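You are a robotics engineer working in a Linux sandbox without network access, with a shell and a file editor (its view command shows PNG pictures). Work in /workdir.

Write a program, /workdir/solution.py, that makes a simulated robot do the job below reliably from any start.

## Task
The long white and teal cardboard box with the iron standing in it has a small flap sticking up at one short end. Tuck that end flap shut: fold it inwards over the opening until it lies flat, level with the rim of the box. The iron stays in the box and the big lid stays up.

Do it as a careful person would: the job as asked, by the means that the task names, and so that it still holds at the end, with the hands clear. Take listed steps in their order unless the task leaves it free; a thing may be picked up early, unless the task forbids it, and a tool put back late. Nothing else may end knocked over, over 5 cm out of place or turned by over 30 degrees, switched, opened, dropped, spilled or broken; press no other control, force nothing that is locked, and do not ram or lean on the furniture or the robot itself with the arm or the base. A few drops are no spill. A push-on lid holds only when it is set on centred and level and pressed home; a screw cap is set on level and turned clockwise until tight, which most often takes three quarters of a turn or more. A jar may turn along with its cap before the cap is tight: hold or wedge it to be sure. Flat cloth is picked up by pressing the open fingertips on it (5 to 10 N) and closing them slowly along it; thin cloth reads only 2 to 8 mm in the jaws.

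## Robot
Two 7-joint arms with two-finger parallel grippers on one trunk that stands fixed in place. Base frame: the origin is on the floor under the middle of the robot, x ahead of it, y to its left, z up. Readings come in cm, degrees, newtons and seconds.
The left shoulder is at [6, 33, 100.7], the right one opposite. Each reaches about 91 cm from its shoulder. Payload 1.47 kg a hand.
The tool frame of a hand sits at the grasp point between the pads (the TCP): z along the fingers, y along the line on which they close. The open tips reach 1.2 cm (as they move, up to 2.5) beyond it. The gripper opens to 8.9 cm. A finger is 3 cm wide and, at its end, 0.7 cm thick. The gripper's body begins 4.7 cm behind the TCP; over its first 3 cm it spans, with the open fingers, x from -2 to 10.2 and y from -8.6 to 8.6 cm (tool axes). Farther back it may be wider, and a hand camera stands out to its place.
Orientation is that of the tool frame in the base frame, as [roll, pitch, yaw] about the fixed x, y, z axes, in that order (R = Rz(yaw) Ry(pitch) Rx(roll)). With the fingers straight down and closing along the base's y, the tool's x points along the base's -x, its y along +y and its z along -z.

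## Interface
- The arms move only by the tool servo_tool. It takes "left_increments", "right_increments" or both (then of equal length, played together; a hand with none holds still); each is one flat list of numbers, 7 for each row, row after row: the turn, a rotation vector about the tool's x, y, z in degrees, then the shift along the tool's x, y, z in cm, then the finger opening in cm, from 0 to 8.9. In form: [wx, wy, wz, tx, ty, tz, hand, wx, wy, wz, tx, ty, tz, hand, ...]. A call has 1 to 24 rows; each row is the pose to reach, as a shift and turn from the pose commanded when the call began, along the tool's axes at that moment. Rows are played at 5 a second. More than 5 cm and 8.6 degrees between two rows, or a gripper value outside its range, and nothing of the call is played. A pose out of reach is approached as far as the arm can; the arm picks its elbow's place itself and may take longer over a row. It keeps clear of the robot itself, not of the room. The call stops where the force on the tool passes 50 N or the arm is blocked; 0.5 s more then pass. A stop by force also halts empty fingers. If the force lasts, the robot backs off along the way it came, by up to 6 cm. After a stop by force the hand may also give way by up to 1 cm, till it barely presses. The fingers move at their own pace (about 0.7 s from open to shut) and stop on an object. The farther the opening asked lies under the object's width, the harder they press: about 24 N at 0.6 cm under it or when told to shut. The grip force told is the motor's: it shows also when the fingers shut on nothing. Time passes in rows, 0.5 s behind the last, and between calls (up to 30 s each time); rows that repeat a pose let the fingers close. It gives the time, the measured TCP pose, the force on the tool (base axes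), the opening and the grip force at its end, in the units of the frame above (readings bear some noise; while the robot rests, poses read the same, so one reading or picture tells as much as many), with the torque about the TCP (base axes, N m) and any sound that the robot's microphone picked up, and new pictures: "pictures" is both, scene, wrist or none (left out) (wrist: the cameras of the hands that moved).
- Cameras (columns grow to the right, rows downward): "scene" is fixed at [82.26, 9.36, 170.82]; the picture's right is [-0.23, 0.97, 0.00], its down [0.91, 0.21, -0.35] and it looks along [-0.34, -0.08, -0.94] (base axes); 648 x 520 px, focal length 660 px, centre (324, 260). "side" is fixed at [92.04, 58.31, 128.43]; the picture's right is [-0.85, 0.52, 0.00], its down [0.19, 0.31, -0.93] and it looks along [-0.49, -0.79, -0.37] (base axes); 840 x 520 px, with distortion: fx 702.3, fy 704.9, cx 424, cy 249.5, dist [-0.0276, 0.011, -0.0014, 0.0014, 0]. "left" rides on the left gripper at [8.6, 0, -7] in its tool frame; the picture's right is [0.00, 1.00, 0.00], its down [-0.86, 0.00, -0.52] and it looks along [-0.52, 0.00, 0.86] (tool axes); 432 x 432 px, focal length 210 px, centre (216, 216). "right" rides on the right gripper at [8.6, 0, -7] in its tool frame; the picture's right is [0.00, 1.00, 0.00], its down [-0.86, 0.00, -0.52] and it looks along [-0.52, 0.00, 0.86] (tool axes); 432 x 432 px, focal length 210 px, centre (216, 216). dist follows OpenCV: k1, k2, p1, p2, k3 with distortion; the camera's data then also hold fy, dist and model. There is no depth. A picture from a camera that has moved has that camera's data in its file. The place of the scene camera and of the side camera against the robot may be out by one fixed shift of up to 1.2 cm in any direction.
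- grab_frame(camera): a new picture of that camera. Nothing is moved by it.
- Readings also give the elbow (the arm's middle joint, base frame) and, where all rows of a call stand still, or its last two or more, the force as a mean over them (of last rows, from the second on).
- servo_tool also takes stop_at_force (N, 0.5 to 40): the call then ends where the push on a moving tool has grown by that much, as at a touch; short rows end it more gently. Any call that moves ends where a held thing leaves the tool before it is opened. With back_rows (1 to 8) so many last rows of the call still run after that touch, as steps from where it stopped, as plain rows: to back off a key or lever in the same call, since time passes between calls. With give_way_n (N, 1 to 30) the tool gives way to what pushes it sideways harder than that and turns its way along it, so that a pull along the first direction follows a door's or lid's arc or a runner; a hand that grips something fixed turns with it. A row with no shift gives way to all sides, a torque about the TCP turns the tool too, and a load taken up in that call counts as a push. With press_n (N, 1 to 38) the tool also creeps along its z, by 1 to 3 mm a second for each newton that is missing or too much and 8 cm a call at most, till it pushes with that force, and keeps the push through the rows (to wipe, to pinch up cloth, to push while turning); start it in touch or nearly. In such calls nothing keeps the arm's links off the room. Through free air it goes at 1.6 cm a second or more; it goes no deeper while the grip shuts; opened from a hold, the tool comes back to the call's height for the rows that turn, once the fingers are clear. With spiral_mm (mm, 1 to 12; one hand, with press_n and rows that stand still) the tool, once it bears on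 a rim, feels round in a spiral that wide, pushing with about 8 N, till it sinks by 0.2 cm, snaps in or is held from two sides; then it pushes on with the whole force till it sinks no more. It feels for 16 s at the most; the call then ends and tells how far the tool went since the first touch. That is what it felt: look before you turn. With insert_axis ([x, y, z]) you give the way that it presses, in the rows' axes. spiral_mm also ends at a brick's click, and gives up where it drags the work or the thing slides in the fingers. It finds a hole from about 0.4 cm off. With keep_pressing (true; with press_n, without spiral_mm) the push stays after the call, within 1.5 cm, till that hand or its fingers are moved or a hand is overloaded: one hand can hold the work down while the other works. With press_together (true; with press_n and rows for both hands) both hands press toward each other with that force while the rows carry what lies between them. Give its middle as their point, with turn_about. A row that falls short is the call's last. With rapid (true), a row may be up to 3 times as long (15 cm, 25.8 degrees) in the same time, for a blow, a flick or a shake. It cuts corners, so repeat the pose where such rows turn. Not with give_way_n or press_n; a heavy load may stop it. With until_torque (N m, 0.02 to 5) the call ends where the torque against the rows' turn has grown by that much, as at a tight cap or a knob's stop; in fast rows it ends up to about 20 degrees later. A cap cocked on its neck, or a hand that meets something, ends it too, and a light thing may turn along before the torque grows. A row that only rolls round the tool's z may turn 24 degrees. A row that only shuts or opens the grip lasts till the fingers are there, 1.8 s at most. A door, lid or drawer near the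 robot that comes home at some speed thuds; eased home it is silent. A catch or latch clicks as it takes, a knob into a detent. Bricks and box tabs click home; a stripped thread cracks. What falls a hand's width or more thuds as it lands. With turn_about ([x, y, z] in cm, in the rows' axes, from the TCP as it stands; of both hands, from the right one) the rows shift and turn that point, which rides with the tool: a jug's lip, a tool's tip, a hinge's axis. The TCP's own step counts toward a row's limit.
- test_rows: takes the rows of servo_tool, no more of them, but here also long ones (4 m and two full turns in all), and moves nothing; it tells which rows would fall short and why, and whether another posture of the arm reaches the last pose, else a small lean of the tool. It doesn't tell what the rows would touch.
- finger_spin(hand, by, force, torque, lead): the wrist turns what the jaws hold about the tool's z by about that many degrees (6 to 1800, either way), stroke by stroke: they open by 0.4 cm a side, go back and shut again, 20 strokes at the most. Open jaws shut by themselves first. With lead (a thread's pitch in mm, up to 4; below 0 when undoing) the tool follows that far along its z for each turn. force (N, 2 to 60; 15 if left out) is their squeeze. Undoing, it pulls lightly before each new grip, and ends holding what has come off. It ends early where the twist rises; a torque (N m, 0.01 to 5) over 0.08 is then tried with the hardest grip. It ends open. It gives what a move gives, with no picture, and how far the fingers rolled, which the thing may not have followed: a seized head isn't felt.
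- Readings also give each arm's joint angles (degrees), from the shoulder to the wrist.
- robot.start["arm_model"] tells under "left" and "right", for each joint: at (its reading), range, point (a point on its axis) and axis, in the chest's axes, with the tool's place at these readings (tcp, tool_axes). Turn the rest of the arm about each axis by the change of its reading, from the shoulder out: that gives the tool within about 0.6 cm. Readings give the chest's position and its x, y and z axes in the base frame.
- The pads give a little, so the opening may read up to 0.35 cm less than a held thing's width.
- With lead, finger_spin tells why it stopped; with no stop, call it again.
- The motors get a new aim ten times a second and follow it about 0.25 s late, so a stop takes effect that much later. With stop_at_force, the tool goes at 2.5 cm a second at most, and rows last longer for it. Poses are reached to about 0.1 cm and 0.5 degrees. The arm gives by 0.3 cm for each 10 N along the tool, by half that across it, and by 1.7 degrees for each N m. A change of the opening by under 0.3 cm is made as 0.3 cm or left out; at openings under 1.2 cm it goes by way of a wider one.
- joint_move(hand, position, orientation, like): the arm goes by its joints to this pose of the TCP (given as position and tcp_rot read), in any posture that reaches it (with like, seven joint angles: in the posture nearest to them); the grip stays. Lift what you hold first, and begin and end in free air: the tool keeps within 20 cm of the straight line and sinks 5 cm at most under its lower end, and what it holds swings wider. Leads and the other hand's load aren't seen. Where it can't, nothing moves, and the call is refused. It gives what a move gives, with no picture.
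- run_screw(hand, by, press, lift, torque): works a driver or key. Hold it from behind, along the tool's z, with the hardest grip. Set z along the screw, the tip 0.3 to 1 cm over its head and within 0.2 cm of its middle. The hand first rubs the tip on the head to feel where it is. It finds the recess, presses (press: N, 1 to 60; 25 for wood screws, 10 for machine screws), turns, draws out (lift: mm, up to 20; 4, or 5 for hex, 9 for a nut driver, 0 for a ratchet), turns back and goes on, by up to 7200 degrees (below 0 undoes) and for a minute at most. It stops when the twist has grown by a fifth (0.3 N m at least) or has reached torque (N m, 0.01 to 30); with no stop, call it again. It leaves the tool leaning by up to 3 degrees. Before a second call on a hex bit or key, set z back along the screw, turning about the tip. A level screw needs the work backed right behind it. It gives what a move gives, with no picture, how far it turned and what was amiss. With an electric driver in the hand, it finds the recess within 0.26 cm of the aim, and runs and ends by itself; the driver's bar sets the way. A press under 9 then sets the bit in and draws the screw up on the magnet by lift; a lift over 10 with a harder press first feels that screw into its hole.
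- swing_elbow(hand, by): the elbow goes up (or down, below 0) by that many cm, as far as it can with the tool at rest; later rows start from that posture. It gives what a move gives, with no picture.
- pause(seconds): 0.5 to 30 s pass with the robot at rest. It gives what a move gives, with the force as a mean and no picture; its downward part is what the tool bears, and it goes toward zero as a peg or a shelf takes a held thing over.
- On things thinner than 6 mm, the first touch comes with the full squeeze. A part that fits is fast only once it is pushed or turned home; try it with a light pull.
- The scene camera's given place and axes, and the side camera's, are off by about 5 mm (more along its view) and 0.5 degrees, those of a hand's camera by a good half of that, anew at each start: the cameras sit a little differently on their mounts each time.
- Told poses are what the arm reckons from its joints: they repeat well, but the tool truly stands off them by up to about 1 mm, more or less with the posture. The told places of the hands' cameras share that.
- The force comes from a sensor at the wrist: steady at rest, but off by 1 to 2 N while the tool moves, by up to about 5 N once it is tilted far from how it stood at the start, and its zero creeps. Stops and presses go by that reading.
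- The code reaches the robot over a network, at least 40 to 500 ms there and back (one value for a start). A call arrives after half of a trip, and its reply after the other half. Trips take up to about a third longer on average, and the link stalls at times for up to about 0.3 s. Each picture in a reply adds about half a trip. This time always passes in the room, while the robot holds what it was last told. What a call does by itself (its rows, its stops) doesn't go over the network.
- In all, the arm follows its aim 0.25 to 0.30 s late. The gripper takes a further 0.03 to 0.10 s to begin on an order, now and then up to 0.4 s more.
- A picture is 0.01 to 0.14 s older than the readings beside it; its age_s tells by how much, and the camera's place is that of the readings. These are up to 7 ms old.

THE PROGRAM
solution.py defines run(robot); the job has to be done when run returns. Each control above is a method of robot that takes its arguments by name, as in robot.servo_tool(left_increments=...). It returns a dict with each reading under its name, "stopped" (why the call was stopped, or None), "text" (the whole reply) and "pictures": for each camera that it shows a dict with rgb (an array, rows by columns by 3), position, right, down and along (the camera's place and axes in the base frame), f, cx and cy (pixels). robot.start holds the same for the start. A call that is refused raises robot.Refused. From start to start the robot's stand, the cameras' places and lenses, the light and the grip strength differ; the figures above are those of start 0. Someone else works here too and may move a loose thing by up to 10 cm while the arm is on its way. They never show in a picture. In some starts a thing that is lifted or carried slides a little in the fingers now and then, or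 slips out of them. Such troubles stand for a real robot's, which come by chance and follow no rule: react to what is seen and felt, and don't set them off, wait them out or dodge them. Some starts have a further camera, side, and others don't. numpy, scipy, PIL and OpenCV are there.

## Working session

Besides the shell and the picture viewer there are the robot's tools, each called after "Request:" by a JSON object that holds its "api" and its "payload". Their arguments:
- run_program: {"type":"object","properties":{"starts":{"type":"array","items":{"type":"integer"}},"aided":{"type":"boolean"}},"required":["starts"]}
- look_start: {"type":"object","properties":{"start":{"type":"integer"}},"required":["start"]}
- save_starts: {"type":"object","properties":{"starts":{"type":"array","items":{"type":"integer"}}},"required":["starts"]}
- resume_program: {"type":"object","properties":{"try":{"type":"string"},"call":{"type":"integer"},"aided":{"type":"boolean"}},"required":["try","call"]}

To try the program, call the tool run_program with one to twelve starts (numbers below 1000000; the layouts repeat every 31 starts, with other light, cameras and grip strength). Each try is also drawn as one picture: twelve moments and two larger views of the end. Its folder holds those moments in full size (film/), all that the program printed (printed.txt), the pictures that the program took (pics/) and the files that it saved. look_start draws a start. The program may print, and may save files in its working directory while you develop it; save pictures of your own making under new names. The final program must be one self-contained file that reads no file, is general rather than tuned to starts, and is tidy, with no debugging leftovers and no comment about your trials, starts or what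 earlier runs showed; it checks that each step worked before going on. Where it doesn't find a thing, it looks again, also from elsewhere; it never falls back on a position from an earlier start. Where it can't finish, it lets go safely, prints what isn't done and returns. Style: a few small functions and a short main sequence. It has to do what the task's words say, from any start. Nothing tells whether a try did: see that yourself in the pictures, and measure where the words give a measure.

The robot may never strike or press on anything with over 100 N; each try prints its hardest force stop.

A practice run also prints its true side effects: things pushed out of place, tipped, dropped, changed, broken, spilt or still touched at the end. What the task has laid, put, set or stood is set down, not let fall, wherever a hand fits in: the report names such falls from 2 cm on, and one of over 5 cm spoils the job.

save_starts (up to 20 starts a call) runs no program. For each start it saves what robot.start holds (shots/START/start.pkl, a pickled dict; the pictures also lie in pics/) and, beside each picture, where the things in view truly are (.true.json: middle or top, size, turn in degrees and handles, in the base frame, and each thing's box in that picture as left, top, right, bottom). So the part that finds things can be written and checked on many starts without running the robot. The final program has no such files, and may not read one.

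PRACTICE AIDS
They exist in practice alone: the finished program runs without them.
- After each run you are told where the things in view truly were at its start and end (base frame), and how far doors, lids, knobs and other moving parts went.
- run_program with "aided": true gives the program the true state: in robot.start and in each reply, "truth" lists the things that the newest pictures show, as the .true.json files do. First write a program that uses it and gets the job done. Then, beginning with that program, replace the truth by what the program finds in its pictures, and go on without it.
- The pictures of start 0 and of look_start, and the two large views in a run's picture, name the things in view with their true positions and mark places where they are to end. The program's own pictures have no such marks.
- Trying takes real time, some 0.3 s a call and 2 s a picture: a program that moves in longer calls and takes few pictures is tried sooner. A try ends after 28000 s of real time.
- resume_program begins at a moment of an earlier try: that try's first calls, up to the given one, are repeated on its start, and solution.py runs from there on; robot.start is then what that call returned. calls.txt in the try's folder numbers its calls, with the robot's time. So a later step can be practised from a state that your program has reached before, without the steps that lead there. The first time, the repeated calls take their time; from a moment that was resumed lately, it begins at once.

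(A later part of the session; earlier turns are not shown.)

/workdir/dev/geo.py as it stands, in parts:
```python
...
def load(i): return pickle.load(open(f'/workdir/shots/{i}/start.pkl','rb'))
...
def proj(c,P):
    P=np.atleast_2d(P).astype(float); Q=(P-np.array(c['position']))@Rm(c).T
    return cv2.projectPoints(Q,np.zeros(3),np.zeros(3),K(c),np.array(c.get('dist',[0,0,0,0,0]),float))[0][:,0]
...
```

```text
truly, at the end (base frame, cm): iron box flap middle [85.0, -1.9, 90.4], turned to -0.0 degrees (shut 0.0, open 150.0); iron box lid middle [94.1, 10.0, 97.7], turned to 100.1 degrees (shut 0.0, open 110.0); ironing board middle [84.4, -13.6, 74.3], turned -90.0 degrees; iron box middle [85.0, 10.0, 83.3], turned -90.0 degrees; clothes peg jaw middle [85.4, -32.4, 77.1], turned to -0.0 degrees (shut 0.0, open 18.0); iron dial middle [84.8, 19.4, 86.7], turned to 180.0 degrees (shut 0.0, open 180.0); clothes peg middle [85.7, -33.2, 77.1], turned 35.0 degrees; clothes peg jaw middle [86.8, -34.0, 78.1], turned to -0.0 degrees (shut 0.0, open 18.0); clothes peg middle [86.4, -34.8, 78.1], turned -13.0 degrees; clothes peg middle [86.2, -33.9, 77.1], turned -145.0 degrees; cordless iron middle [84.8, 19.4, 90.4], turned 19.0 degrees; clothes peg jaw middle [86.5, -34.8, 77.1], turned to -0.0 degrees (shut 0.0, open 18.0); clothes peg jaw middle [87.5, -35.3, 77.1], turned to -0.0 degrees (shut 0.0, open 18.0)
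truly, parts that move: iron box flap turns from 0 (shut) to 150 (open) degrees: 110 at the start, -0 to 110 on the way, -0 at the end; iron box lid turns from 0 (shut) to 110 (open) degrees: 100 at the start, 100 to 100.1 on the way, 100.1 at the end; iron dial turns from 0 (shut) to 180 (open) degrees: 180 at the start, 180 to 180 on the way, 180 at the end; clothes peg jaw turns from 0 (shut) to 18 (open) degrees: -0 at the start, -0 to -0 on the way, -0 at the end; clothes peg jaw turns from 0 (shut) to 18 (open) degrees: -0 at the start, -0 to -0 on the way, -0 at the end; clothes peg jaw turns from 0 (shut) to 18 (open) degrees: -0 at the start, -0 to -0 on the way, -0 at the end; clothes peg jaw turns from 0 (shut) to 18 (open) degrees: -0 at the start, -0 to -0 on the way, -0 at the end; clothes peg jaw turns from 0 (shut) to 18 (open) degrees: -0 at the start, -0 to -0 on the way, -0 at the end
0, 180.0, None, None, None]
t 35.6 p [ 68.33  -9.98 108.57] err [-0.09  0.35 -0.04] F [0.3, 0.2, 0.5] q [43.1, 8.4, -22.7, 111.7, 17.7, 11.0, -15.9] el [14.01, -28.32, 128.99] stop None [16.8, 100.0, None, None, 180.0, None, -0.0, None, -0.0, None, None, -0.0, -0.0]
t 40.0 p [82.45 -2.26 96.96] err [ 0.06 -0.1  -0.06] F [0.3, 0.3, 0.2] q [27.9, 48.9, -10.2, 64.9, 29.8, 24.0, -28.4] el [28.88, -21.92, 116.11] stop None 
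t 43.2 p [82.35 -0.47 94.14] err [-0.04  0.01  0.04] F [0.5, 0.1, 0.1] q [29.1, 52.1, -9.8, 63.9, 29.6, 21.4, -27.3] el [29.4, -21.0, 114.57] stop None 
t 46.7 p [82.35 -0.5  93.25] err [ 0.   -0.03  1.11] F [0.8, 0.3, 1.4] q [28.8, 52.7, -9.2, 64.3, 29.8, 20.3, -27.8] el [29.61, -21.0, 114.31] stop stopped in row 13 (right hand): the force on the tool changed by as much as was asked; the commanded pose now lies on the row's line, as far along as the tool got [-0.0, None, 100.0, 180.0, None, None, -0.0, None, -0.0, None, 0.0, None, -0.0, -0.0, None, -0.0]
clock: 46.7
left_position: [37.8, 10.3, 111.99]
left_tcp_rot: [180.0, 0.1, -179.9]
left_contact_force: [0.2, 0.0, 0.2]
left_wrist_torque: [-0.01, 0.02, 0.0]
left_width: 8.88
left_grip_force: 0.1
left_joint angles: [50.1, -16.6, -11.9, 108.5, -3.5, 87.7, -141.1]
left_elbow: [4.6, 36.28, 130.19]
right_position: [82.35, -0.5, 93.25]
right_tcp_rot: [180.0, -45.0, 30.0]
right_contact_force: [0.8, 0.3, 1.4]
right_wrist_torque: [-0.05, 0.05, -0.04]
right_width: 0.0
right_grip_force: 14.7
right_joint angles: [28.8, 52.7, -9.2, 64.3, 29.8, 20.3, -27.8]
right_elbow: [29.61, -21.0, 114.31]
right joints allow a turn about the tool's z of: [220.0, -190.0]
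chest position: [0.01, -0.0, 100.7]
chest axes: [[1.0, 0.0, 0.0], [0.0, 1.0, 0.0], [0.0, 0.0, 1.0]]
heard: thud
stopped in row 13 (right hand): the force on the tool changed by as much as was asked; the commanded pose now lies on the row's line, as far along as the tool got
t 48.6 p [ 82.33  -0.59 105.15] err [-0.02 -0.09 -0.1 ] F [0.2, 0.5, -0.3] q [29.2, 48.2, -13.5, 53.4, 24.4, 36.0, -20.0] el [28.6, -21.81, 116.41] stop None 
t 50.9 p [ 65.87   2.61 111.86] err [-0.05  0.04  0.03] F [0.3, 0.4, 0.2] q [52.8, 13.2, -23.5, 100.9, 8.9, 16.9, -3.8] el [14.5, -25.19, 128.09] stop None [-0.0, 100.1, 180.0, None, None, None]
t 54.0 p [ 68.69 -12.19 110.78] err [0.06 0.13 0.01] F [0.5, 0.1, 0.3] q [44.1, 6.5, -26.0, 110.9, 11.9, 13.2, -10.0] el [13.3, -29.11, 129.28] stop None [-0.0, 100.1, None, None, -0.0, 180.0, None, -0.0, None, None, None, -0.0, -0.0]

start 40: the program ran to its end; ended at 47 s after 18 calls; force stops 0; side effects: none; picture: runs/006_start40/film.png
truly, at the start (base frame, cm): iron box flap middle [80.0, -3.0, 94.5], turned to 110.0 degrees (shut 0.0, open 150.0)
truly, at the end (base frame, cm): iron box flap middle [80.0, 3.1, 90.4], turned to -0.0 degrees (shut 0.0, open 150.0); iron box lid middle [89.1, 15.0, 97.7], turned to 100.0 degrees (shut 0.0, open 110.0); ironing board middle [79.4, -8.6, 74.3], turned -90.0 degrees; iron box middle [80.0, 15.0, 83.3], turned -90.0 degrees; iron dial middle [79.8, 24.4, 86.7], turned to 180.0 degrees (shut 0.0, open 180.0); cordless iron middle [79.9, 24.4, 90.4], turned 19.0 degrees; clothes peg jaw middle [80.4, -27.4, 77.1], turned to -0.0 degrees (shut 0.0, open 18.0); clothes peg middle [80.7, -28.2, 77.1], turned 35.0 degrees; clothes peg jaw middle [81.8, -29.0, 78.1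], turned to -0.0 degrees (shut 0.0, open 18.0); clothes peg middle [81.4, -29.8, 78.1], turned -13.0 degrees; clothes peg middle [81.2, -28.9, 77.1], turned -145.0 degrees; clothes peg jaw middle [81.5, -29.8, 77.1], turned to -0.0 degrees (shut 0.0, open 18.0); clothes peg jaw middle [82.5, -30.3, 77.1], turned to -0.0 degrees (shut 0.0, open 18.0); clothes peg middle [82.8, -31.2, 77.1], turned 34.0 degrees
truly, parts that move: iron box flap turns from 0 (shut) to 150 (open) degrees: 110 at the start, -0 to 110 on the way, -0 at the end; iron box lid turns from 0 (shut) to 110 (open) degrees: 100 at the start, 100 to 100 on the way, 100 at the end; iron dial turns from 0 (shut) to 180 (open) degrees: 180 at the start, 180 to 180 on the way, 180 at the end; clothes peg jaw turns from 0 (shut) to 18 (open) degrees: -0 at the start, -0 to -0 on the way, -0 at the end; clothes peg jaw turns from 0 (shut) to 18 (open) degrees: -0 at the start, -0 to -0 on the way, -0 at the end; clothes peg jaw turns from 0 (shut) to 18 (open) degrees: -0 at the start, -0 to -0 on the way, -0 at the end; clothes peg jaw turns from 0 (shut) to 18 (open) degrees: -0 at the start, -0 to -0 on the way, -0 at the end; clothes peg jaw turns from 0 (shut) to 18 (open) degrees: -0 at the start, -0 to -0 on the way, -0 at the end
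None]
t 30.9 p [ 60.82  -7.51 107.83] err [-0.05 -0.04 -0.06] F [-0.6, 0.4, -0.4] q [71.5, -3.7, -47.8, 123.8, -33.9, 10.6, 34.6] el [10.19, -32.69, 130.21] stop None [7.2, None, 100.0, None, -0.0, None, -0.0, None, None, 180.0, -0.0, -0.0, None, None]
t 34.5 p [77.45  3.41 96.43] err [ 0.06 -0.03  0.1 ] F [-0.9, 0.1, -0.2] q [37.0, 43.8, -13.1, 75.6, 28.3, 17.4, -22.4] el [25.88, -19.49, 118.3] stop None 
t 36.5 p [77.4   4.58 94.14] err [0.01 0.06 0.04] F [-0.3, 0.2, -0.3] q [37.8, 46.7, -13.1, 74.5, 28.0, 15.8, -21.4] el [26.27, -18.69, 117.09] stop None 
t 39.5 p [77.39  4.56 93.38] err [-0.01 -0.02  1.24] F [-0.3, 1.0, 1.0] q [37.4, 47.2, -12.4, 74.9, 28.2, 14.9, -21.8] el [26.48, -18.69, 116.91] stop stopped in row 11 (right hand): the force on the tool changed by as much as was asked; the commanded pose now lies on the row's line, as far along as the tool got [-0.0, None, 100.0, 180.0, None, None, -0.0, None, -0.0, -0.0, None, 0.0, None, None, -0.0, -0.0]
clock: 39.5
left_position: [41.04, 21.51, 109.53]
left_tcp_rot: [-180.0, -0.1, -180.0]
left_contact_force: [0.1, 0.0, -0.1]
left_wrist_torque: [-0.01, 0.0, 0.0]
left_width: 8.89
left_grip_force: 0.1
left_joint angles: [69.3, -28.8, -38.4, 116.0, -17.4, 87.5, -144.7]
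left_elbow: [5.3, 44.01, 128.4]
right_position: [77.39, 4.56, 93.38]
right_tcp_rot: [179.7, -45.1, 30.2]
right_contact_force: [-0.3, 1.0, 1.0]
right_wrist_torque: [-0.06, -0.09, -0.1]
right_width: 0.0
right_grip_force: 22.0
right_joint angles: [37.4, 47.2, -12.4, 74.9, 28.2, 14.9, -21.8]
right_elbow: [26.48, -18.69, 116.91]
right joints allow a turn about the tool's z of: [210.0, -200.0]
chest position: [0.01, 0.02, 100.72]
chest axes: [[1.0, 0.0, 0.0], [0.0, 1.0, 0.0], [0.0, 0.0, 1.0]]
stopped in row 11 (right hand): the force on the tool changed by as much as was asked; the commanded pose now lies on the row's line, as far along as the tool got
t 41.4 p [ 77.49   4.51 105.42] err [ 0.1  -0.05  0.04] F [-0.6, 0.3, -0.1] q [38.5, 41.5, -17.5, 65.0, 22.6, 31.1, -14.8] el [25.11, -19.8, 119.31] stop None 
t 43.7 p [ 61.03   8.72 111.89] err [-0.06 -0.05 -0.04] F [-0.6, 0.3, -0.2] q [89.2, 20.4, -56.3, 98.6, -7.9, 23.4, 32.6] el [10.51, -20.09, 127.19] stop None [-0.0, 100.0, 180.0, None, None, None]
t 46.4 p [ 64.4   -4.84 108.2 ] err [ 0.03  0.18 -0.03] F [-0.8, 0.3, -0.4] q [66.0, 6.6, -40.4, 116.1, 10.4, 9.1, -6.2] el [12.11, -27.7, 129.3] stop None [-0.0, 100.0, None, None, 180.0, None, -0.0, None, -0.0, None, None, -0.0, -0.0, None]

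start 53: the program ran to its end; ended at 44 s after 18 calls; force stops 0; side effects: none; picture: runs/006_start53/film.png
truly, at the start (base frame, cm): iron box flap middle [85.0, -8.0, 94.5], turned to 110.0 degrees (shut 0.0, open 150.0)
truly, at the end (base frame, cm): iron box flap middle [85.0, -1.9, 90.4], turned to -0.0 degrees (shut 0.0, open 150.0); iron box lid middle [94.1, 10.0, 97.7], turned to 100.0 degrees (shut 0.0, open 110.0); ironing board middle [84.4, -13.6, 74.3], turned -90.0 degrees; iron box middle [85.0, 10.0, 83.3], turned -90.0 degrees; iron dial middle [84.8, 19.4, 86.7], turned to 180.0 degrees (shut 0.0, open 180.0); cordless iron middle [84.8, 19.4, 90.4], turned 19.0 degrees; clothes peg jaw middle [85.4, -32.4, 77.1], turned to -0.0 degrees (shut 0.0, open 18.0); clothes peg middle [85.7, -33.2, 77.1], turned 35.0 degrees; clothes peg jaw middle [86.8, -34.0, 78.1], turned to -0.0 degrees (shut 0.0, open 18.0); clothes peg middle [86.4, -34.8, 78.1], turned -13.0 degrees; clothes peg middle [86.2, -33.9, 77.1], turned -145.0 degrees; clothes peg jaw middle [86.5, -34.8, 77.1], turned to -0.0 degrees (shut 0.0, open 18.0)
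truly, parts that move: iron box flap turns from 0 (shut) to 150 (open) degrees: 110 at the start, -0 to 110 on the way, -0 at the end; iron box lid turns from 0 (shut) to 110 (open) degrees: 100 at the start, 100 to 100 on the way, 100 at the end; iron dial turns from 0 (shut) to 180 (open) degrees: 180 at the start, 180 to 180 on the way, 180 at the end; clothes peg jaw turns from 0 (shut) to 18 (open) degrees: -0 at the start, -0 to -0 on the way, -0 at the end; clothes peg jaw turns from 0 (shut) to 18 (open) degrees: -0 at the start, -0 to -0 on the way, -0 at the end; clothes peg jaw turns from 0 (shut) to 18 (open) degrees: -0 at the start, -0 to -0 on the way, -0 at the end; clothes peg jaw turns from 0 (shut) to 18 (open) degrees: -0 at the start, -0 to -0 on the way, -0 at the end; clothes peg jaw turns from 0 (shut) to 18 (open) degrees: -0 at the start, -0 to -0 on the way, -0 at the end
 None, None]
t 29.4 p [ 67.84 -11.71 109.15] err [-0.08  0.27 -0.  ] F [0.3, -0.5, -0.5] q [40.5, 6.0, -21.3, 113.8, 14.8, 10.8, -14.1] el [13.2, -29.31, 129.31] stop None [14.9, 100.0, None, None, -0.0, 180.0, None, -0.0, None, None, None, -0.0, -0.0, None]
t 32.6 p [82.38 -2.1  97.  ] err [-0.01  0.06 -0.02] F [-0.4, -0.1, -0.4] q [27.2, 48.7, -8.8, 65.1, 27.8, 23.8, -27.5] el [29.0, -22.09, 116.11] stop None 
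t 34.9 p [82.36 -0.47 94.1 ] err [-0.03  0.01 -0.  ] F [-0.3, -0.1, -0.3] q [28.5, 52.1, -8.9, 64.0, 27.5, 21.1, -25.7] el [29.5, -21.1, 114.6] stop None 
t 37.9 p [82.34 -0.48 93.38] err [-0.02 -0.01  1.28] F [0.2, -0.1, 0.8] q [28.3, 52.6, -8.4, 64.3, 27.7, 20.2, -26.1] el [29.61, -21.1, 114.41] stop stopped in row 12 (right hand): the force on the tool changed by as much as was asked; the commanded pose now lies on the row's line, as far along as the tool got [-0.0, None, 100.0, 180.0, None, None, -0.0, None, -0.0, -0.0, None, 0.0, None, None, -0.0, -0.0]
clock: 37.9
left_position: [36.65, 13.79, 117.65]
left_tcp_rot: [-180.0, 0.0, 180.0]
left_contact_force: [-0.1, 0.0, 0.0]
left_wrist_torque: [0.0, -0.01, 0.0]
left_width: 8.87
left_grip_force: 0.1
left_joint angles: [58.1, -20.1, -19.3, 101.0, -6.6, 98.0, -141.1]
left_elbow: [4.62, 38.5, 129.89]
right_position: [82.34, -0.48, 93.38]
right_tcp_rot: [179.9, -44.9, 29.8]
right_contact_force: [0.2, -0.1, 0.8]
right_wrist_torque: [0.05, -0.01, 0.01]
right_width: 0.0
right_grip_force: 22.5
right_joint angles: [28.3, 52.6, -8.4, 64.3, 27.7, 20.2, -26.1]
right_elbow: [29.61, -21.1, 114.41]
right joints allow a turn about the tool's z of: [220.0, -190.0]
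chest position: [-0.0, 0.01, 100.71]
chest axes: [[1.0, 0.0, 0.0], [0.0, 1.0, 0.0], [0.0, 0.0, 1.0]]
heard: thud
stopped in row 12 (right hand): the force on the tool changed by as much as was asked; the commanded pose now lies on the row's line, as far along as the tool got
t 39.5 p [ 82.38  -0.58 105.25] err [ 0.04 -0.1  -0.13] F [-0.1, -0.1, -1.0] q [27.9, 48.4, -11.6, 52.6, 23.0, 36.4, -19.5] el [28.9, -22.11, 116.3] stop None 
t 41.5 p [ 67.31   5.01 111.87] err [-0.02  0.    0.01] F [-0.5, 0.0, -0.4] q [61.6, 20.1, -33.2, 93.8, 1.6, 19.5, 12.3] el [15.3, -21.91, 126.71] stop None [-0.0, 100.0, 180.0, None, None, None]
t 44.0 p [ 67.65  -9.58 109.1 ] err [-0.04  0.03  0.06] F [0.0, 0.0, -0.4] q [41.9, 7.1, -20.9, 111.8, 22.1, 12.7, -22.8] el [13.59, -28.7, 129.19] stop None [-0.0, 100.0, None, None, 180.0, None, -0.0, None, -0.0, None, None, -0.0]

start 65: the program ran to its end; ended at 50 s after 18 calls; force stops 0; side effects: none; picture: runs/006_start65/film.png
truly, at the start (base frame, cm): iron box flap middle [80.0, -3.0, 94.5], turned to 110.0 degrees (shut 0.0, open 150.0)
truly, at the end (base frame, cm): iron box flap middle [80.0, 3.1, 90.4], turned to -0.0 degrees (shut 0.0, open 150.0); iron box lid middle [89.1, 15.0, 97.7], turned to 100.1 degrees (shut 0.0, open 110.0); ironing board middle [79.4, -8.6, 74.3], turned -90.0 degrees; iron box middle [80.0, 15.0, 83.3], turned -90.0 degrees; iron dial middle [79.8, 24.4, 86.7], turned to 180.0 degrees (shut 0.0, open 180.0); cordless iron middle [79.9, 24.4, 90.4], turned 19.0 degrees; clothes peg jaw middle [80.4, -27.4, 77.1], turned to -0.0 degrees (shut 0.0, open 18.0); clothes peg middle [80.7, -28.2, 77.1], turned 35.0 degrees; clothes peg jaw middle [81.8, -29.0, 78.1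], turned to -0.0 degrees (shut 0.0, open 18.0)
truly, parts that move: iron box flap turns from 0 (shut) to 150 (open) degrees: 110 at the start, -0 to 110 on the way, -0 at the end; iron box lid turns from 0 (shut) to 110 (open) degrees: 100 at the start, 100 to 100.1 on the way, 100.1 at the end; iron dial turns from 0 (shut) to 180 (open) degrees: 180 at the start, 180 to 180 on the way, 180 at the end; clothes peg jaw turns from 0 (shut) to 18 (open) degrees: -0 at the start, -0 to -0 on the way, -0 at the end; clothes peg jaw turns from 0 (shut) to 18 (open) degrees: -0 at the start, -0 to -0 on the way, -0 at the end; clothes peg jaw turns from 0 (shut) to 18 (open) degrees: -0 at the start, -0 to -0 on the way, -0 at the end; clothes peg jaw turns from 0 (shut) to 18 (open) degrees: -0 at the start, -0 to -0 on the way, -0 at the end; clothes peg jaw turns from 0 (shut) to 18 (open) degrees: -0 at the start, -0 to -0 on the way, -0 at the end
.4, 18.7, 28.4] el [13.58, -23.51, 127.91] stop None [7.9, 100.0, 180.0, None, None, None]
t 34.1 p [ 64.78  -6.39 113.37] err [-0.   -0.    0.02] F [0.5, 0.0, 0.2] q [58.9, 2.6, -34.5, 109.9, -22.1, 19.7, 28.7] el [11.51, -29.69, 129.81] stop None [7.9, 100.0, None, None, 180.0, None, -0.0]
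t 37.9 p [77.26  3.57 96.42] err [-0.13  0.13  0.09] F [0.0, 0.5, 0.7] q [30.8, 42.7, -4.6, 76.8, 14.9, 15.9, -13.7] el [26.6, -21.2, 118.71] stop None 
t 40.1 p [77.52  4.43 94.06] err [ 0.13 -0.09 -0.04] F [0.2, -0.3, 0.5] q [31.4, 45.9, -4.6, 75.3, 14.7, 14.2, -13.0] el [27.3, -20.51, 117.31] stop None 
t 43.2 p [77.53  4.46 93.31] err [0.01 0.03 1.25] F [0.5, 0.0, 1.5] q [31.2, 46.5, -4.3, 75.5, 14.7, 13.4, -13.2] el [27.49, -20.51, 117.1] stop stopped in row 11 (right hand): the force on the tool changed by as much as was asked; the commanded pose now lies on the row's line, as far along as the tool got [-0.0, None, 100.0, 180.0, None, None, -0.0, None, -0.0, -0.0, None, 0.0, None, None, -0.0, -0.0]
clock: 43.2
left_position: [36.35, 14.64, 113.73]
left_tcp_rot: [180.0, 0.0, -180.0]
left_contact_force: [0.1, 0.0, -0.2]
left_wrist_torque: [0.02, 0.01, 0.0]
left_width: 8.88
left_grip_force: 0.1
left_joint angles: [50.0, -23.0, -14.0, 110.7, -5.4, 91.7, -143.1]
left_elbow: [2.6, 39.0, 129.7]
right_position: [77.53, 4.46, 93.31]
right_tcp_rot: [-179.9, -45.0, 29.7]
right_contact_force: [0.5, 0.0, 1.5]
right_wrist_torque: [-0.02, 0.1, 0.02]
right_width: 0.0
right_grip_force: 21.8
right_joint angles: [31.2, 46.5, -4.3, 75.5, 14.7, 13.4, -13.2]
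right_elbow: [27.49, -20.51, 117.1]
right joints allow a turn about the tool's z of: [210.0, -200.0]
chest position: [-0.01, -0.01, 100.69]
chest axes: [[1.0, 0.0, 0.0], [0.0, 1.0, 0.0], [0.0, 0.0, 1.0]]
heard: thud
stopped in row 11 (right hand): the force on the tool changed by as much as was asked; the commanded pose now lies on the row's line, as far along as the tool got
t 45.3 p [ 77.55   4.42 105.4 ] err [ 0.02 -0.04  0.09] F [0.5, -0.1, 0.5] q [31.7, 40.5, -6.8, 65.7, 11.8, 29.6, -9.8] el [25.92, -21.41, 119.6] stop None 
t 47.4 p [ 65.98   9.86 112.36] err [-0.03 -0.02 -0.05] F [0.4, 0.0, 0.3] q [63.2, 24.3, -31.4, 85.6, -10.8, 26.4, 30.1] el [15.71, -19.8, 125.6] stop None [-0.0, 100.1, 180.0, None, None, None]
t 49.8 p [ 60.3   -5.2  109.62] err [-0.05  0.09 -0.14] F [0.0, 0.6, 0.2] q [59.8, -3.4, -33.3, 123.0, -15.7, 9.9, 15.4] el [9.79, -32.2, 130.19] stop None [-0.0, 100.1, None, None, 180.0, None, -0.0, None, -0.0]

start 77: the program ran to its end; ended at 43 s after 18 calls; force stops 0; side effects: none; picture: runs/006_start77/film.png
truly, at the start (base frame, cm): iron box flap middle [80.0, -3.0, 94.5], turned to 110.0 degrees (shut 0.0, open 150.0); iron dial middle [79.8, 24.4, 86.7], turned to 180.0 degrees (shut 0.0, open 180.0)
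truly, at the end (base frame, cm): iron box flap middle [80.0, 3.1, 90.4], turned to -0.0 degrees (shut 0.0, open 150.0); iron box lid middle [89.1, 15.0, 97.7], turned to 100.0 degrees (shut 0.0, open 110.0); ironing board middle [79.4, -8.6, 74.3], turned -90.0 degrees; iron box middle [80.0, 15.0, 83.3], turned -90.0 degrees; iron dial middle [79.8, 24.4, 86.7], turned to 180.0 degrees (shut 0.0, open 180.0); cordless iron middle [79.9, 24.4, 90.4], turned 19.0 degrees; clothes peg jaw middle [80.4, -27.4, 77.1], turned to -0.0 degrees (shut 0.0, open 18.0); clothes peg middle [80.7, -28.2, 77.1], turned 35.0 degrees; clothes peg jaw middle [81.8, -29.0, 78.1], turned to -0.0 degrees (shut 0.0, open 18.0); clothes peg middle [81.4, -29.8, 78.1], turned -13.0 degrees; clothes peg middle [81.2, -28.9, 77.1], turned -145.0 degrees
truly, parts that move: iron box flap turns from 0 (shut) to 150 (open) degrees: 110 at the start, -0 to 110 on the way, -0 at the end; iron dial turns from 0 (shut) to 180 (open) degrees: 180 at the start, 180 to 180 on the way, 180 at the end; iron box lid turns from 0 (shut) to 110 (open) degrees: 100 at the start, 100 to 100 on the way, 100 at the end; clothes peg jaw turns from 0 (shut) to 18 (open) degrees: -0 at the start, -0 to -0 on the way, -0 at the end; clothes peg jaw turns from 0 (shut) to 18 (open) degrees: -0 at the start, -0 to -0 on the way, -0 at the end; clothes peg jaw turns from 0 (shut) to 18 (open) degrees: -0 at the start, -0 to -0 on the way, -0 at the end; clothes peg jaw turns from 0 (shut) to 18 (open) degrees: -0 at the start, -0 to -0 on the way, -0 at the end; clothes peg jaw turns from 0 (shut) to 18 (open) degrees: -0 at the start, -0 to -0 on the way, -0 at the end
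180.0, None, None, None]
t 29.8 p [ 62.87  -8.21 110.55] err [0.03 0.09 0.04] F [-0.2, 0.1, -0.6] q [56.5, -1.8, -33.4, 119.8, -14.7, 11.9, 15.6] el [10.29, -31.7, 130.1] stop None [15.9, 100.0, None, None, -0.0, None, -0.0, None, None, 180.0, -0.0, -0.0]
t 33.1 p [77.31  2.81 97.02] err [-0.08 -0.03  0.  ] F [-0.1, -0.3, -0.7] q [35.5, 42.4, -11.6, 76.5, 25.8, 18.2, -21.6] el [25.79, -20.2, 118.9] stop None 
t 35.3 p [77.32  4.56 94.09] err [-0.07  0.04 -0.01] F [0.0, 0.0, -0.4] q [36.4, 46.3, -11.1, 74.7, 25.7, 15.8, -20.4] el [26.51, -19.08, 117.19] stop None 
t 38.3 p [77.4   4.55 93.26] err [ 0.08 -0.01  1.17] F [0.1, -0.1, 0.4] q [36.6, 47.1, -11.2, 75.2, 25.8, 14.2, -20.1] el [26.72, -18.91, 116.91] stop stopped in row 12 (right hand): the force on the tool changed by as much as was asked; the commanded pose now lies on the row's line, as far along as the tool got [-0.0, None, 100.0, 180.0, None, None, -0.0, None, -0.0, -0.0, None, 0.0, None, None, -0.0, -0.0]
clock: 38.3
left_position: [42.51, 18.24, 108.11]
left_tcp_rot: [-180.0, 0.0, 179.9]
left_contact_force: [0.2, 0.3, -0.2]
left_wrist_torque: [-0.04, 0.02, 0.0]
left_width: 8.89
left_grip_force: 0.0
left_joint angles: [68.4, -21.8, -37.8, 114.7, -13.3, 83.1, -145.7]
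left_elbow: [6.39, 40.71, 129.41]
right_position: [77.4, 4.55, 93.26]
right_tcp_rot: [179.5, -45.2, 30.1]
right_contact_force: [0.1, -0.1, 0.4]
right_wrist_torque: [0.07, -0.07, 0.01]
right_width: 0.0
right_grip_force: 22.1
right_joint angles: [36.6, 47.1, -11.2, 75.2, 25.8, 14.2, -20.1]
right_elbow: [26.72, -18.91, 116.91]
right joints allow a turn about the tool's z of: [210.0, -200.0]
chest position: [0.01, 0.02, 100.7]
chest axes: [[1.0, 0.0, 0.0], [0.0, 1.0, 0.0], [0.0, 0.0, 1.0]]
heard: thud
stopped in row 12 (right hand): the force on the tool changed by as much as was asked; the commanded pose now lies on the row's line, as far along as the tool got
t 39.8 p [ 77.35   4.53 105.2 ] err [-0.05 -0.02 -0.06] F [0.1, -0.2, -1.0] q [37.3, 40.8, -15.2, 66.3, 21.0, 29.9, -14.3] el [25.11, -20.2, 119.59] stop None 
t 41.7 p [ 61.81   7.85 108.88] err [0.04 0.   0.01] F [-0.4, -0.1, -0.6] q [69.2, 15.2, -35.1, 104.9, -1.8, 13.1, 13.2] el [12.98, -23.01, 127.8] stop None [-0.0, 100.0, 180.0, None, None, None]
t 43.3 p [ 60.66  -5.61 109.38] err [-0.1  -0.   -0.08] F [-0.1, 0.2, -0.6] q [73.7, -3.3, -47.7, 121.2, -31.8, 13.0, 34.2] el [10.19, -32.29, 130.21] stop None [-0.0, 100.0, None, None, 180.0, None, -0.0, None, -0.0, None, None]

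start 88: the program ran to its end; ended at 47 s after 18 calls; force stops 0; side effects: none; picture: runs/006_start88/film.png
truly, at the start (base frame, cm): iron box flap middle [85.0, -3.0, 94.5], turned to 110.0 degrees (shut 0.0, open 150.0)
truly, at the end (base frame, cm): iron box flap middle [85.0, 3.1, 90.4], turned to -0.0 degrees (shut 0.0, open 150.0); iron box lid middle [94.1, 15.0, 97.7], turned to 100.0 degrees (shut 0.0, open 110.0); iron box middle [85.0, 15.0, 83.3], turned -90.0 degrees; ironing board middle [84.4, -8.6, 74.3], turned -90.0 degrees; iron dial middle [84.8, 24.4, 86.7], turned to 180.0 degrees (shut 0.0, open 180.0); cordless iron middle [84.9, 24.4, 90.4], turned 19.0 degrees; clothes peg jaw middle [85.4, -27.4, 77.1], turned to -0.0 degrees (shut 0.0, open 18.0); clothes peg middle [85.7, -28.2, 77.1], turned 35.0 degrees; clothes peg jaw middle [86.8, -29.0, 78.1], turned to -0.0 degrees (shut 0.0, open 18.0)
truly, parts that move: iron box flap turns from 0 (shut) to 150 (open) degrees: 110 at the start, -0 to 110 on the way, -0 at the end; iron box lid turns from 0 (shut) to 110 (open) degrees: 100 at the start, 100 to 100 on the way, 100 at the end; iron dial turns from 0 (shut) to 180 (open) degrees: 180 at the start, 180 to 180 on the way, 180 at the end; clothes peg jaw turns from 0 (shut) to 18 (open) degrees: -0 at the start, -0 to -0 on the way, -0 at the end; clothes peg jaw turns from 0 (shut) to 18 (open) degrees: -0 at the start, -0 to -0 on the way, -0 at the end; clothes peg jaw turns from 0 (shut) to 18 (open) degrees: -0 at the start, -0 to -0 on the way, -0 at the end; clothes peg jaw turns from 0 (shut) to 18 (open) degrees: -0 at the start, -0 to -0 on the way, -0 at the end; clothes peg jaw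 turns from 0 (shut) to 18 (open) degrees: -0 at the start, -0 to -0 on the way, -0 at the end
8] el [16.61, -18.3, 124.3] stop None [11.4, 100.0, 180.0, None, None, None]
t 29.3 p [ 66.38  -5.25 112.09] err [-0.05  0.15  0.02] F [-1.1, 1.0, -1.5] q [67.5, 8.4, -44.2, 108.2, -5.8, 16.1, 14.4] el [12.39, -26.99, 129.09] stop None [11.4, 100.0, None, None, 180.0, None]
t 31.7 p [ 81.43   7.37 104.99] err [-0.96  4.14  8.39] F [-0.8, 0.4, -1.2] q [32.9, 63.3, -19.0, 27.5, 21.7, 45.5, -7.0] el [30.79, -19.0, 109.42] stop None 
t 38.0 p [82.37  4.47 94.18] err [-0.02 -0.05  0.08] F [-0.9, 0.9, -0.9] q [35.2, 59.6, -18.0, 52.3, 32.1, 26.4, -21.0] el [29.68, -18.29, 111.21] stop None 
t 41.2 p [82.4   4.47 93.25] err [0.03 0.   1.07] F [-0.6, 0.8, 0.0] q [35.0, 60.1, -17.5, 52.7, 32.2, 25.4, -21.4] el [29.82, -18.31, 110.89] stop stopped in row 13 (right hand): the force on the tool changed by as much as was asked; the commanded pose now lies on the row's line, as far along as the tool got [-0.0, None, 100.0, 180.0, None, None, -0.0, None, -0.0, -0.0, None, 0.0, None, None, -0.0, -0.0]
clock: 41.2
left_position: [35.76, 15.92, 117.62]
left_tcp_rot: [-180.0, 0.0, 180.0]
left_contact_force: [-0.1, 0.4, 0.0]
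left_wrist_torque: [-0.06, -0.02, 0.01]
left_width: 8.88
left_grip_force: 0.1
left_joint angles: [67.6, -25.5, -26.1, 103.6, -11.0, 99.5, -138.1]
left_elbow: [4.89, 41.6, 129.2]
right_position: [82.4, 4.47, 93.25]
right_tcp_rot: [179.9, -45.0, 29.9]
right_contact_force: [-0.6, 0.8, 0.0]
right_wrist_torque: [-0.02, -0.18, -0.1]
right_width: 0.0
right_grip_force: 15.4
right_joint angles: [35.0, 60.1, -17.5, 52.7, 32.2, 25.4, -21.4]
right_elbow: [29.82, -18.31, 110.89]
right joints allow a turn about the tool's z of: [200.0, -180.0]
chest position: [0.02, 0.01, 100.7]
chest axes: [[1.0, 0.0, 0.0], [0.0, 1.0, 0.0], [0.0, 0.0, 1.0]]
heard: thud
stopped in row 13 (right hand): the force on the tool changed by as much as was asked; the commanded pose now lies on the row's line, as far along as the tool got
t 42.8 p [ 82.35   4.37 105.2 ] err [-0.05 -0.1  -0.05] F [-0.8, 0.9, -0.9] q [32.1, 59.0, -20.0, 35.2, 26.8, 43.5, -13.9] el [30.4, -19.79, 111.57] stop None 
t 44.5 p [ 69.71   9.4  111.22] err [0.02 0.05 0.08] F [-1.1, 1.4, -1.4] q [71.8, 38.0, -50.2, 76.5, 12.4, 29.7, 21.8] el [16.3, -14.61, 121.7] stop None [-0.0, 100.0, 180.0, None, None, None]
t 47.0 p [ 69.39  -4.22 110.87] err [0.03 0.14 0.03] F [-1.0, 0.8, -1.3] q [60.9, 15.9, -39.0, 101.5, 16.7, 16.7, -7.0] el [14.71, -24.1, 127.81] stop None [-0.0, 100.0, None, None, 180.0, None, -0.0, None, -0.0]

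start 99: the program ran to its end; ended at 45 s after 18 calls; force stops 0; side effects: none; picture: runs/006_start99/film.png
truly, at the start (base frame, cm): iron box flap middle [80.0, -3.0, 94.5], turned to 110.0 degrees (shut 0.0, open 150.0)
truly, at the end (base frame, cm): iron box flap middle [80.0, 3.1, 90.4], turned to -0.0 degrees (shut 0.0, open 150.0); iron box lid middle [89.1, 15.0, 97.7], turned to 100.0 degrees (shut 0.0, open 110.0); ironing board middle [79.4, -8.6, 74.3], turned -90.0 degrees; iron box middle [80.0, 15.0, 83.3], turned -90.0 degrees; iron dial middle [79.8, 24.4, 86.7], turned to 180.0 degrees (shut 0.0, open 180.0); cordless iron middle [79.9, 24.4, 90.4], turned 19.0 degrees; clothes peg jaw middle [80.4, -27.4, 77.1], turned to -0.0 degrees (shut 0.0, open 18.0); clothes peg middle [80.7, -28.2, 77.1], turned 35.0 degrees; clothes peg jaw middle [81.8, -29.0, 78.1], turned to -0.0 degrees (shut 0.0, open 18.0); clothes peg middle [81.4, -29.8, 78.1], turned -13.0 degrees; clothes peg middle [81.2, -28.9, 77.1], turned -145.0 degrees; clothes peg jaw middle [81.5, -29.8, 77.1], turned to -0.0 degrees (shut 0.0, open 18.0); clothes peg jaw middle [82.5, -30.3, 77.1], turned to -0.0 degrees (shut 0.0, open 18.0)
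truly, parts that move: iron box flap turns from 0 (shut) to 150 (open) degrees: 110 at the start, -0 to 110 on the way, -0 at the end; iron box lid turns from 0 (shut) to 110 (open) degrees: 100 at the start, 100 to 100 on the way, 100 at the end; iron dial turns from 0 (shut) to 180 (open) degrees: 180 at the start, 180 to 180 on the way, 180 at the end; clothes peg jaw turns from 0 (shut) to 18 (open) degrees: -0 at the start, -0 to -0 on the way, -0 at the end; clothes peg jaw turns from 0 (shut) to 18 (open) degrees: -0 at the start, -0 to -0 on the way, -0 at the end; clothes peg jaw turns from 0 (shut) to 18 (open) degrees: -0 at the start, -0 to -0 on the way, -0 at the end; clothes peg jaw turns from 0 (shut) to 18 (open) degrees: -0 at the start, -0 to -0 on the way, -0 at the end; clothes peg jaw turns from 0 (shut) to 18 (open) degrees: -0 at the start, -0 to -0 on the way, -0 at the end
ne, None]
t 29.6 p [ 65.82  -6.66 110.68] err [ 0.09  0.11 -0.08] F [-0.1, -0.1, -0.4] q [54.6, 5.7, -31.7, 111.1, -19.7, 15.5, 27.4] el [12.5, -28.58, 129.41] stop None [10.9, 100.0, None, None, 180.0, -0.0, None, -0.0, None, None, None, -0.0, -0.0, None]
t 32.8 p [77.36  3.17 96.66] err [-0.03 -0.06  0.06] F [-0.1, -0.2, -0.4] q [30.1, 42.4, -4.1, 76.8, 14.1, 16.3, -13.5] el [26.6, -21.51, 118.79] stop None 
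t 35.6 p [77.43  4.51 94.12] err [ 0.04 -0.01  0.02] F [-0.2, -0.1, 0.0] q [31.1, 45.8, -4.3, 75.4, 13.8, 14.3, -12.4] el [27.3, -20.6, 117.38] stop None 
t 38.4 p [77.42  4.51 93.3 ] err [-0.01  0.    1.18] F [0.0, 0.0, 1.1] q [31.0, 46.4, -3.9, 75.7, 13.9, 13.3, -12.6] el [27.49, -20.49, 117.1] stop stopped in row 11 (right hand): the force on the tool changed by as much as was asked; the commanded pose now lies on the row's line, as far along as the tool got [-0.0, None, 100.0, 180.0, None, None, -0.0, None, -0.0, -0.0, None, 0.0, None, None, -0.0, -0.0]
clock: 38.4
left_position: [35.01, 17.44, 117.99]
left_tcp_rot: [179.9, -0.1, 179.9]
left_contact_force: [-0.1, 0.0, -0.3]
left_wrist_torque: [0.01, 0.0, 0.01]
left_width: 8.88
left_grip_force: 0.0
left_joint angles: [46.5, -25.0, -12.5, 104.9, -5.3, 99.6, -145.8]
left_elbow: [1.49, 39.41, 129.42]
right_position: [77.42, 4.51, 93.3]
right_tcp_rot: [-179.9, -44.9, 29.8]
right_contact_force: [0.0, 0.0, 1.1]
right_wrist_torque: [0.02, -0.11, -0.06]
right_width: 0.0
right_grip_force: 21.6
right_joint angles: [31.0, 46.4, -3.9, 75.7, 13.9, 13.3, -12.6]
right_elbow: [27.49, -20.49, 117.1]
right joints allow a turn about the tool's z of: [210.0, -200.0]
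chest position: [-0.01, 0.01, 100.7]
chest axes: [[1.0, 0.0, 0.0], [0.0, 1.0, 0.0], [0.0, 0.0, 1.0]]
heard: thud
stopped in row 11 (right hand): the force on the tool changed by as much as was asked; the commanded pose now lies on the row's line, as far along as the tool got
t 39.9 p [ 77.39   4.46 105.25] err [-0.03 -0.05 -0.05] F [-0.4, 0.0, -1.0] q [31.7, 39.9, -6.4, 67.1, 11.1, 28.4, -9.5] el [25.7, -21.5, 119.81] stop None 
t 42.5 p [ 63.71  10.28 114.  ] err [-0.01 -0.   -0.08] F [-0.2, -0.2, -0.2] q [71.5, 23.6, -37.7, 84.2, -18.5, 33.7, 43.8] el [14.01, -19.3, 125.89] stop None [-0.0, 100.0, 180.0, None, None]
t 45.2 p [ 65.27  -4.42 108.95] err [-0.04  0.16  0.08] F [-0.3, -0.3, -0.3] q [60.5, 7.8, -36.2, 112.4, -16.6, 12.3, 25.7] el [12.7, -27.41, 129.11] stop None [-0.0, 100.0, None, None, 180.0, None, -0.0, None, -0.0, None, None, -0.0, -0.0]
```

```bash
cd /workdir/runs; grep -h TEST 006_start11/printed.txt | cut -c1-900; grep -A3 -h "^t 3[0-3]" 006_start11/printed.txt | cut -c1-200 | head -5; cat 006_start11/calls.txt | sed -n 10,16p; cd ../dev; cat > data.py <<'E'
import pickle,glob,numpy as np
def sets():
    out={}
    for f in sorted(glob.glob('/workdir/runs/006_start*/views.pkl')):
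        H,sh=pickle.load(open(f,'rb')); d={}
        for n,p,t,pos,R in sh:
            ang=[x['now'] for x in t if x['name']=='iron box flap']
            d[n]=dict(pic=p['right'],ang=ang[0] if ang else None,pos=pos,R=R)
        out[int(f.split('start')[1].split('/')[0])]=(H+[0,0,0],d)
    return out
E
python3 -c "
from data import *; import cv2
S=sets(); rows=[]
for k in [0,9,40,65]:
    H,d=S[k]; r=[]
    for n in ['S1','I1','I2','E','Z2']:
        im=d[n]['pic']['rgb'][:330].copy(); cv2.putText(im,f'{k}{n}',(5,25),0,.8,(255,255,0),2); r.append(cv2.resize(im,None,fx=.85,fy=.85))
    rows.append(np.hstack(r))
cv2.imwrite('m.png',np.vstack(rows)[...,::-1])"
```

```text
TEST {'stopped': None, 'text': 'every row is in reach', 'every row is in reach': '', 'truth': [{'name': 'iron box flap', 'centre': [85.0, -3.0, 94.5], 'moves': 'turns', 'axis': [1.0, 0.0, 0.0], 'pivot': [85.0, -1.4, 90.3], 'now': 110.0, 'shut_open': [0.0, 150.0]}, {'name': 'iron box lid', 'centre': [94.1, 15.0, 97.7], 'moves': 'turns', 'axis': [0.0, 1.0, 0.0], 'pivot': [92.7, 15.0, 90.3], 'now': 100.0, 'shut_open': [0.0, 110.0]}, {'name': 'ironing board', 'centre': [84.4, -8.6, 74.3], 'size': [103.2, 35.5, 4.6], 'yaw': -90.0, 'tilt': 0, 'foot_top_z': [72.0, 76.6]}, {'name': 'iron box', 'centre': [85.0, 15.0, 83.3], 'size': [33.0, 15.0, 13.5], 'yaw': -90.0, 'tilt': 0, 'foot_top_z': [76.6, 90.1]}, {'name': 'iron dial', 'centre': [84.8, 24.4, 86.7], 'handles': [[84.8, 24.4, 86.7]], 'moves': 'turns', 'axis': [1.0, 0.0, 0.0], 'pivot': [85.4, 24.4, 86.7], 'now': 180.0, 'shut_open': [0.0, 180.0
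TEST {'stopped': None, 'text': 'right hand would fall short: row 3 (row 3: the arm is stretched; short by 10.1 cm and 0.0 degrees; no clear posture reaches the last pose from here)', 'right hand would fall short': 'row 3 (row 3: the arm is stretched; short by 10.1 cm and 0.0 degrees; no clear posture reaches the last pose from here)', 'truth': [{'name': 'iron box flap', 'centre': [85.0, -3.0, 94.5], 'moves': 'turns', 'axis': [1.0, 0.0, 0.0], 'pivot': [85.0, -1.4, 90.3], 'now': 110.0, 'shut_open': [0.0, 150.0]}, {'name': 'iron box lid', 'centre': [94.1, 15.0, 97.7], 'moves': 'turns', 'axis': [0.0, 1.0, 0.0], 'pivot': [92.7, 15.0, 90.3], 'now': 100.0, 'shut_open': [0.0, 110.0]}, {'name': 'ironing board', 'centre': [84.4, -8.6, 74.3], 'size': [103.2, 35.5, 4.6], 'yaw': -90.0, 'tilt': 0, 'foot_top_z': [72.0, 76.6]}, {'name': 'iron box', 'centre': [85.0, 15.0, 83.3], 'size': [33.0, 15.0, 13.5
t 30.2 p [ 68.31  -7.23 108.95] err [-0.01  0.01 -0.02] F [-0.3, 0.4, 0.4] q [56.7, 11.6, -36.0, 108.0, -16.3, 14.1, 28.2] el [14.09, -26.31, 128.51] stop None [16.5, 100.0, None, None, -0.0, None, -0
t 32.8 p [ 81.7    6.78 105.78] err [-0.69  3.94  8.76] F [-0.7, 0.2, 0.4] q [28.9, 63.7, -6.0, 24.7, 8.2, 46.3, -3.8] el [31.29, -19.68, 109.02] stop None 
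t 38.6 p [82.32  4.62 94.03] err [-0.07  0.1  -0.07] F [-0.4, 0.0, 0.4] q [26.9, 58.0, -1.7, 53.9, 9.9, 23.4, -11.0] el [30.71, -20.58, 111.8] stop None 
t 41.7 p [82.36  4.58 93.2 ] err [ 0.04 -0.04  1.17] F [-0.3, 0.1, 1.5] q [26.8, 58.6, -1.5, 54.1, 9.9, 22.5, -11.2] el [30.8, -20.63, 111.5] stop stopped in row 12 (right hand): the force on the tool
clock: 41.7
10 26.4 s servo_tool
11 28.4 s servo_tool
12 30.2 s servo_tool
13 32.8 s servo_tool
14 38.6 s servo_tool
15 41.7 s servo_tool
16 43.4 s servo_tool
```

View /workdir/dev/m.png

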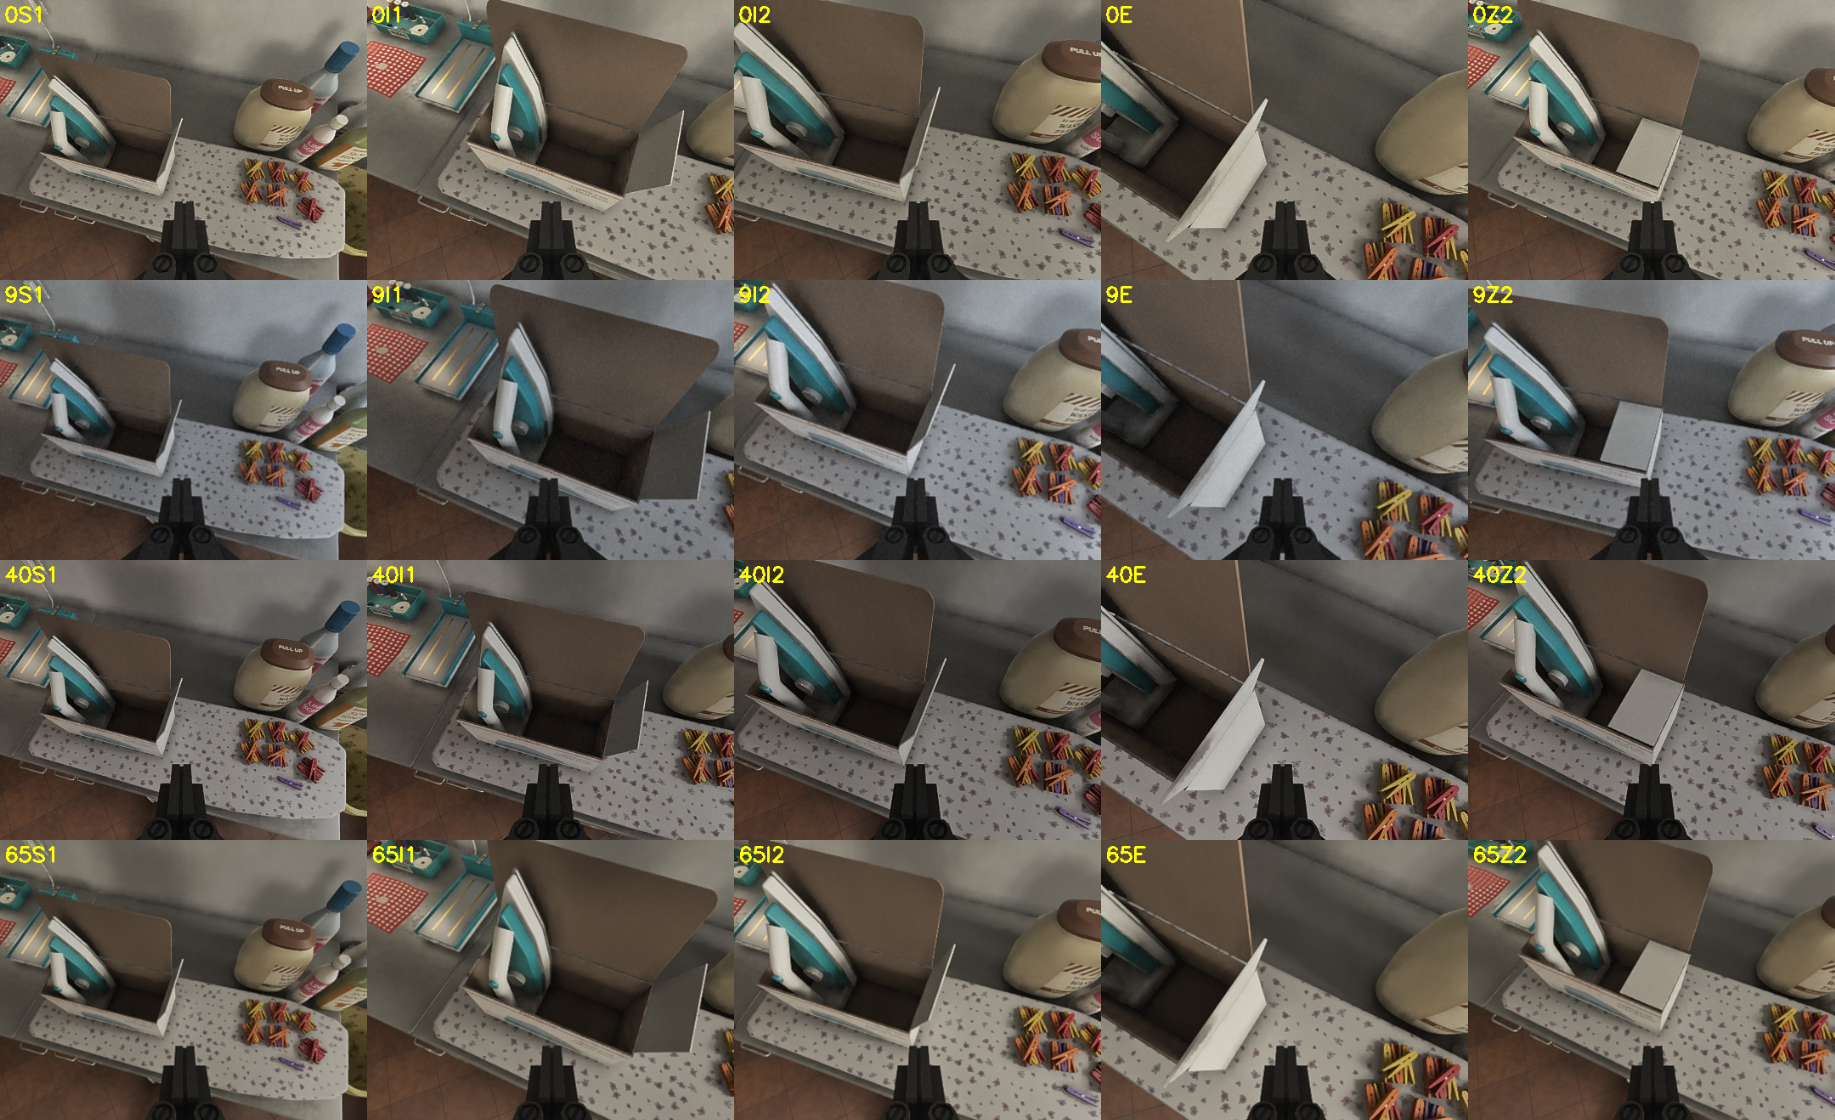

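```bash
cd /workdir/dev; cat > ov.py <<'E'
from data import *; from geo import proj; import cv2
S=sets()
def wire(a):
    c,s=np.cos(np.radians(a)),np.sin(np.radians(a))
    W=7.0
    return [((-7.2,0.2,-.2),(-7.2,32.6,-.2)),((7.2,0.2,-.2),(7.2,32.6,-.2)),((-7.2,32.6,-.2),(7.2,32.6,-.2)),((-7.2,.2,-.2),(7.2,.2,-.2)),
      ((-7.5,-.1,-13.7),(-7.5,32.9,-13.7)),((-7.5,-.1,-13.7),(-7.5,-.1,-.2)),((-7.5,32.9,-13.7),(-7.5,32.9,-.2)),((-7.5,-.1,-13.7),(7.5,-.1,-13.7)),((7.5,-.1,-13.7),(7.5,-.1,-.2)),
      ((7.7,0,0),(10.3,0,14.8)),((10.3,0,14.8),(10.3,32.8,14.8)),((7.7,32.8,0),(10.3,32.8,14.8)),
      ((-W,0,0),(-W,9*c,9*s)),((W,0,0),(W,9*c,9*s)),((-W,9*c,9*s),(W,9*c,9*s))]
ims=[]
for k,n in [(0,'I1'),(40,'Z2'),(0,'E'),(65,'M1')]:
    H,d=S[k]; v=d[n]; s=3
    im=cv2.resize((255*(v['pic']['rgb']/255.)**.7).astype('uint8'),None,fx=s,fy=s,interpolation=cv2.INTER_CUBIC)
    for a,b in wire(v['ang']):
        for t in np.linspace(0,1,14):
            p=proj(v['pic'],H+np.array(a)*t+np.array(b)*(1-t))[0]
            cv2.circle(im,tuple(int(x*s) for x in p),1,(255,255,0),-1)
    x0=250 if n in('I1','M1') else 0
    ims.append(im[:830,x0:x0+950])
cv2.imwrite('m.png',np.vstack([np.hstack(ims[:2]),np.hstack(ims[2:])])[...,::-1])
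E
python3 ov.py
```

```text
(no output)
```

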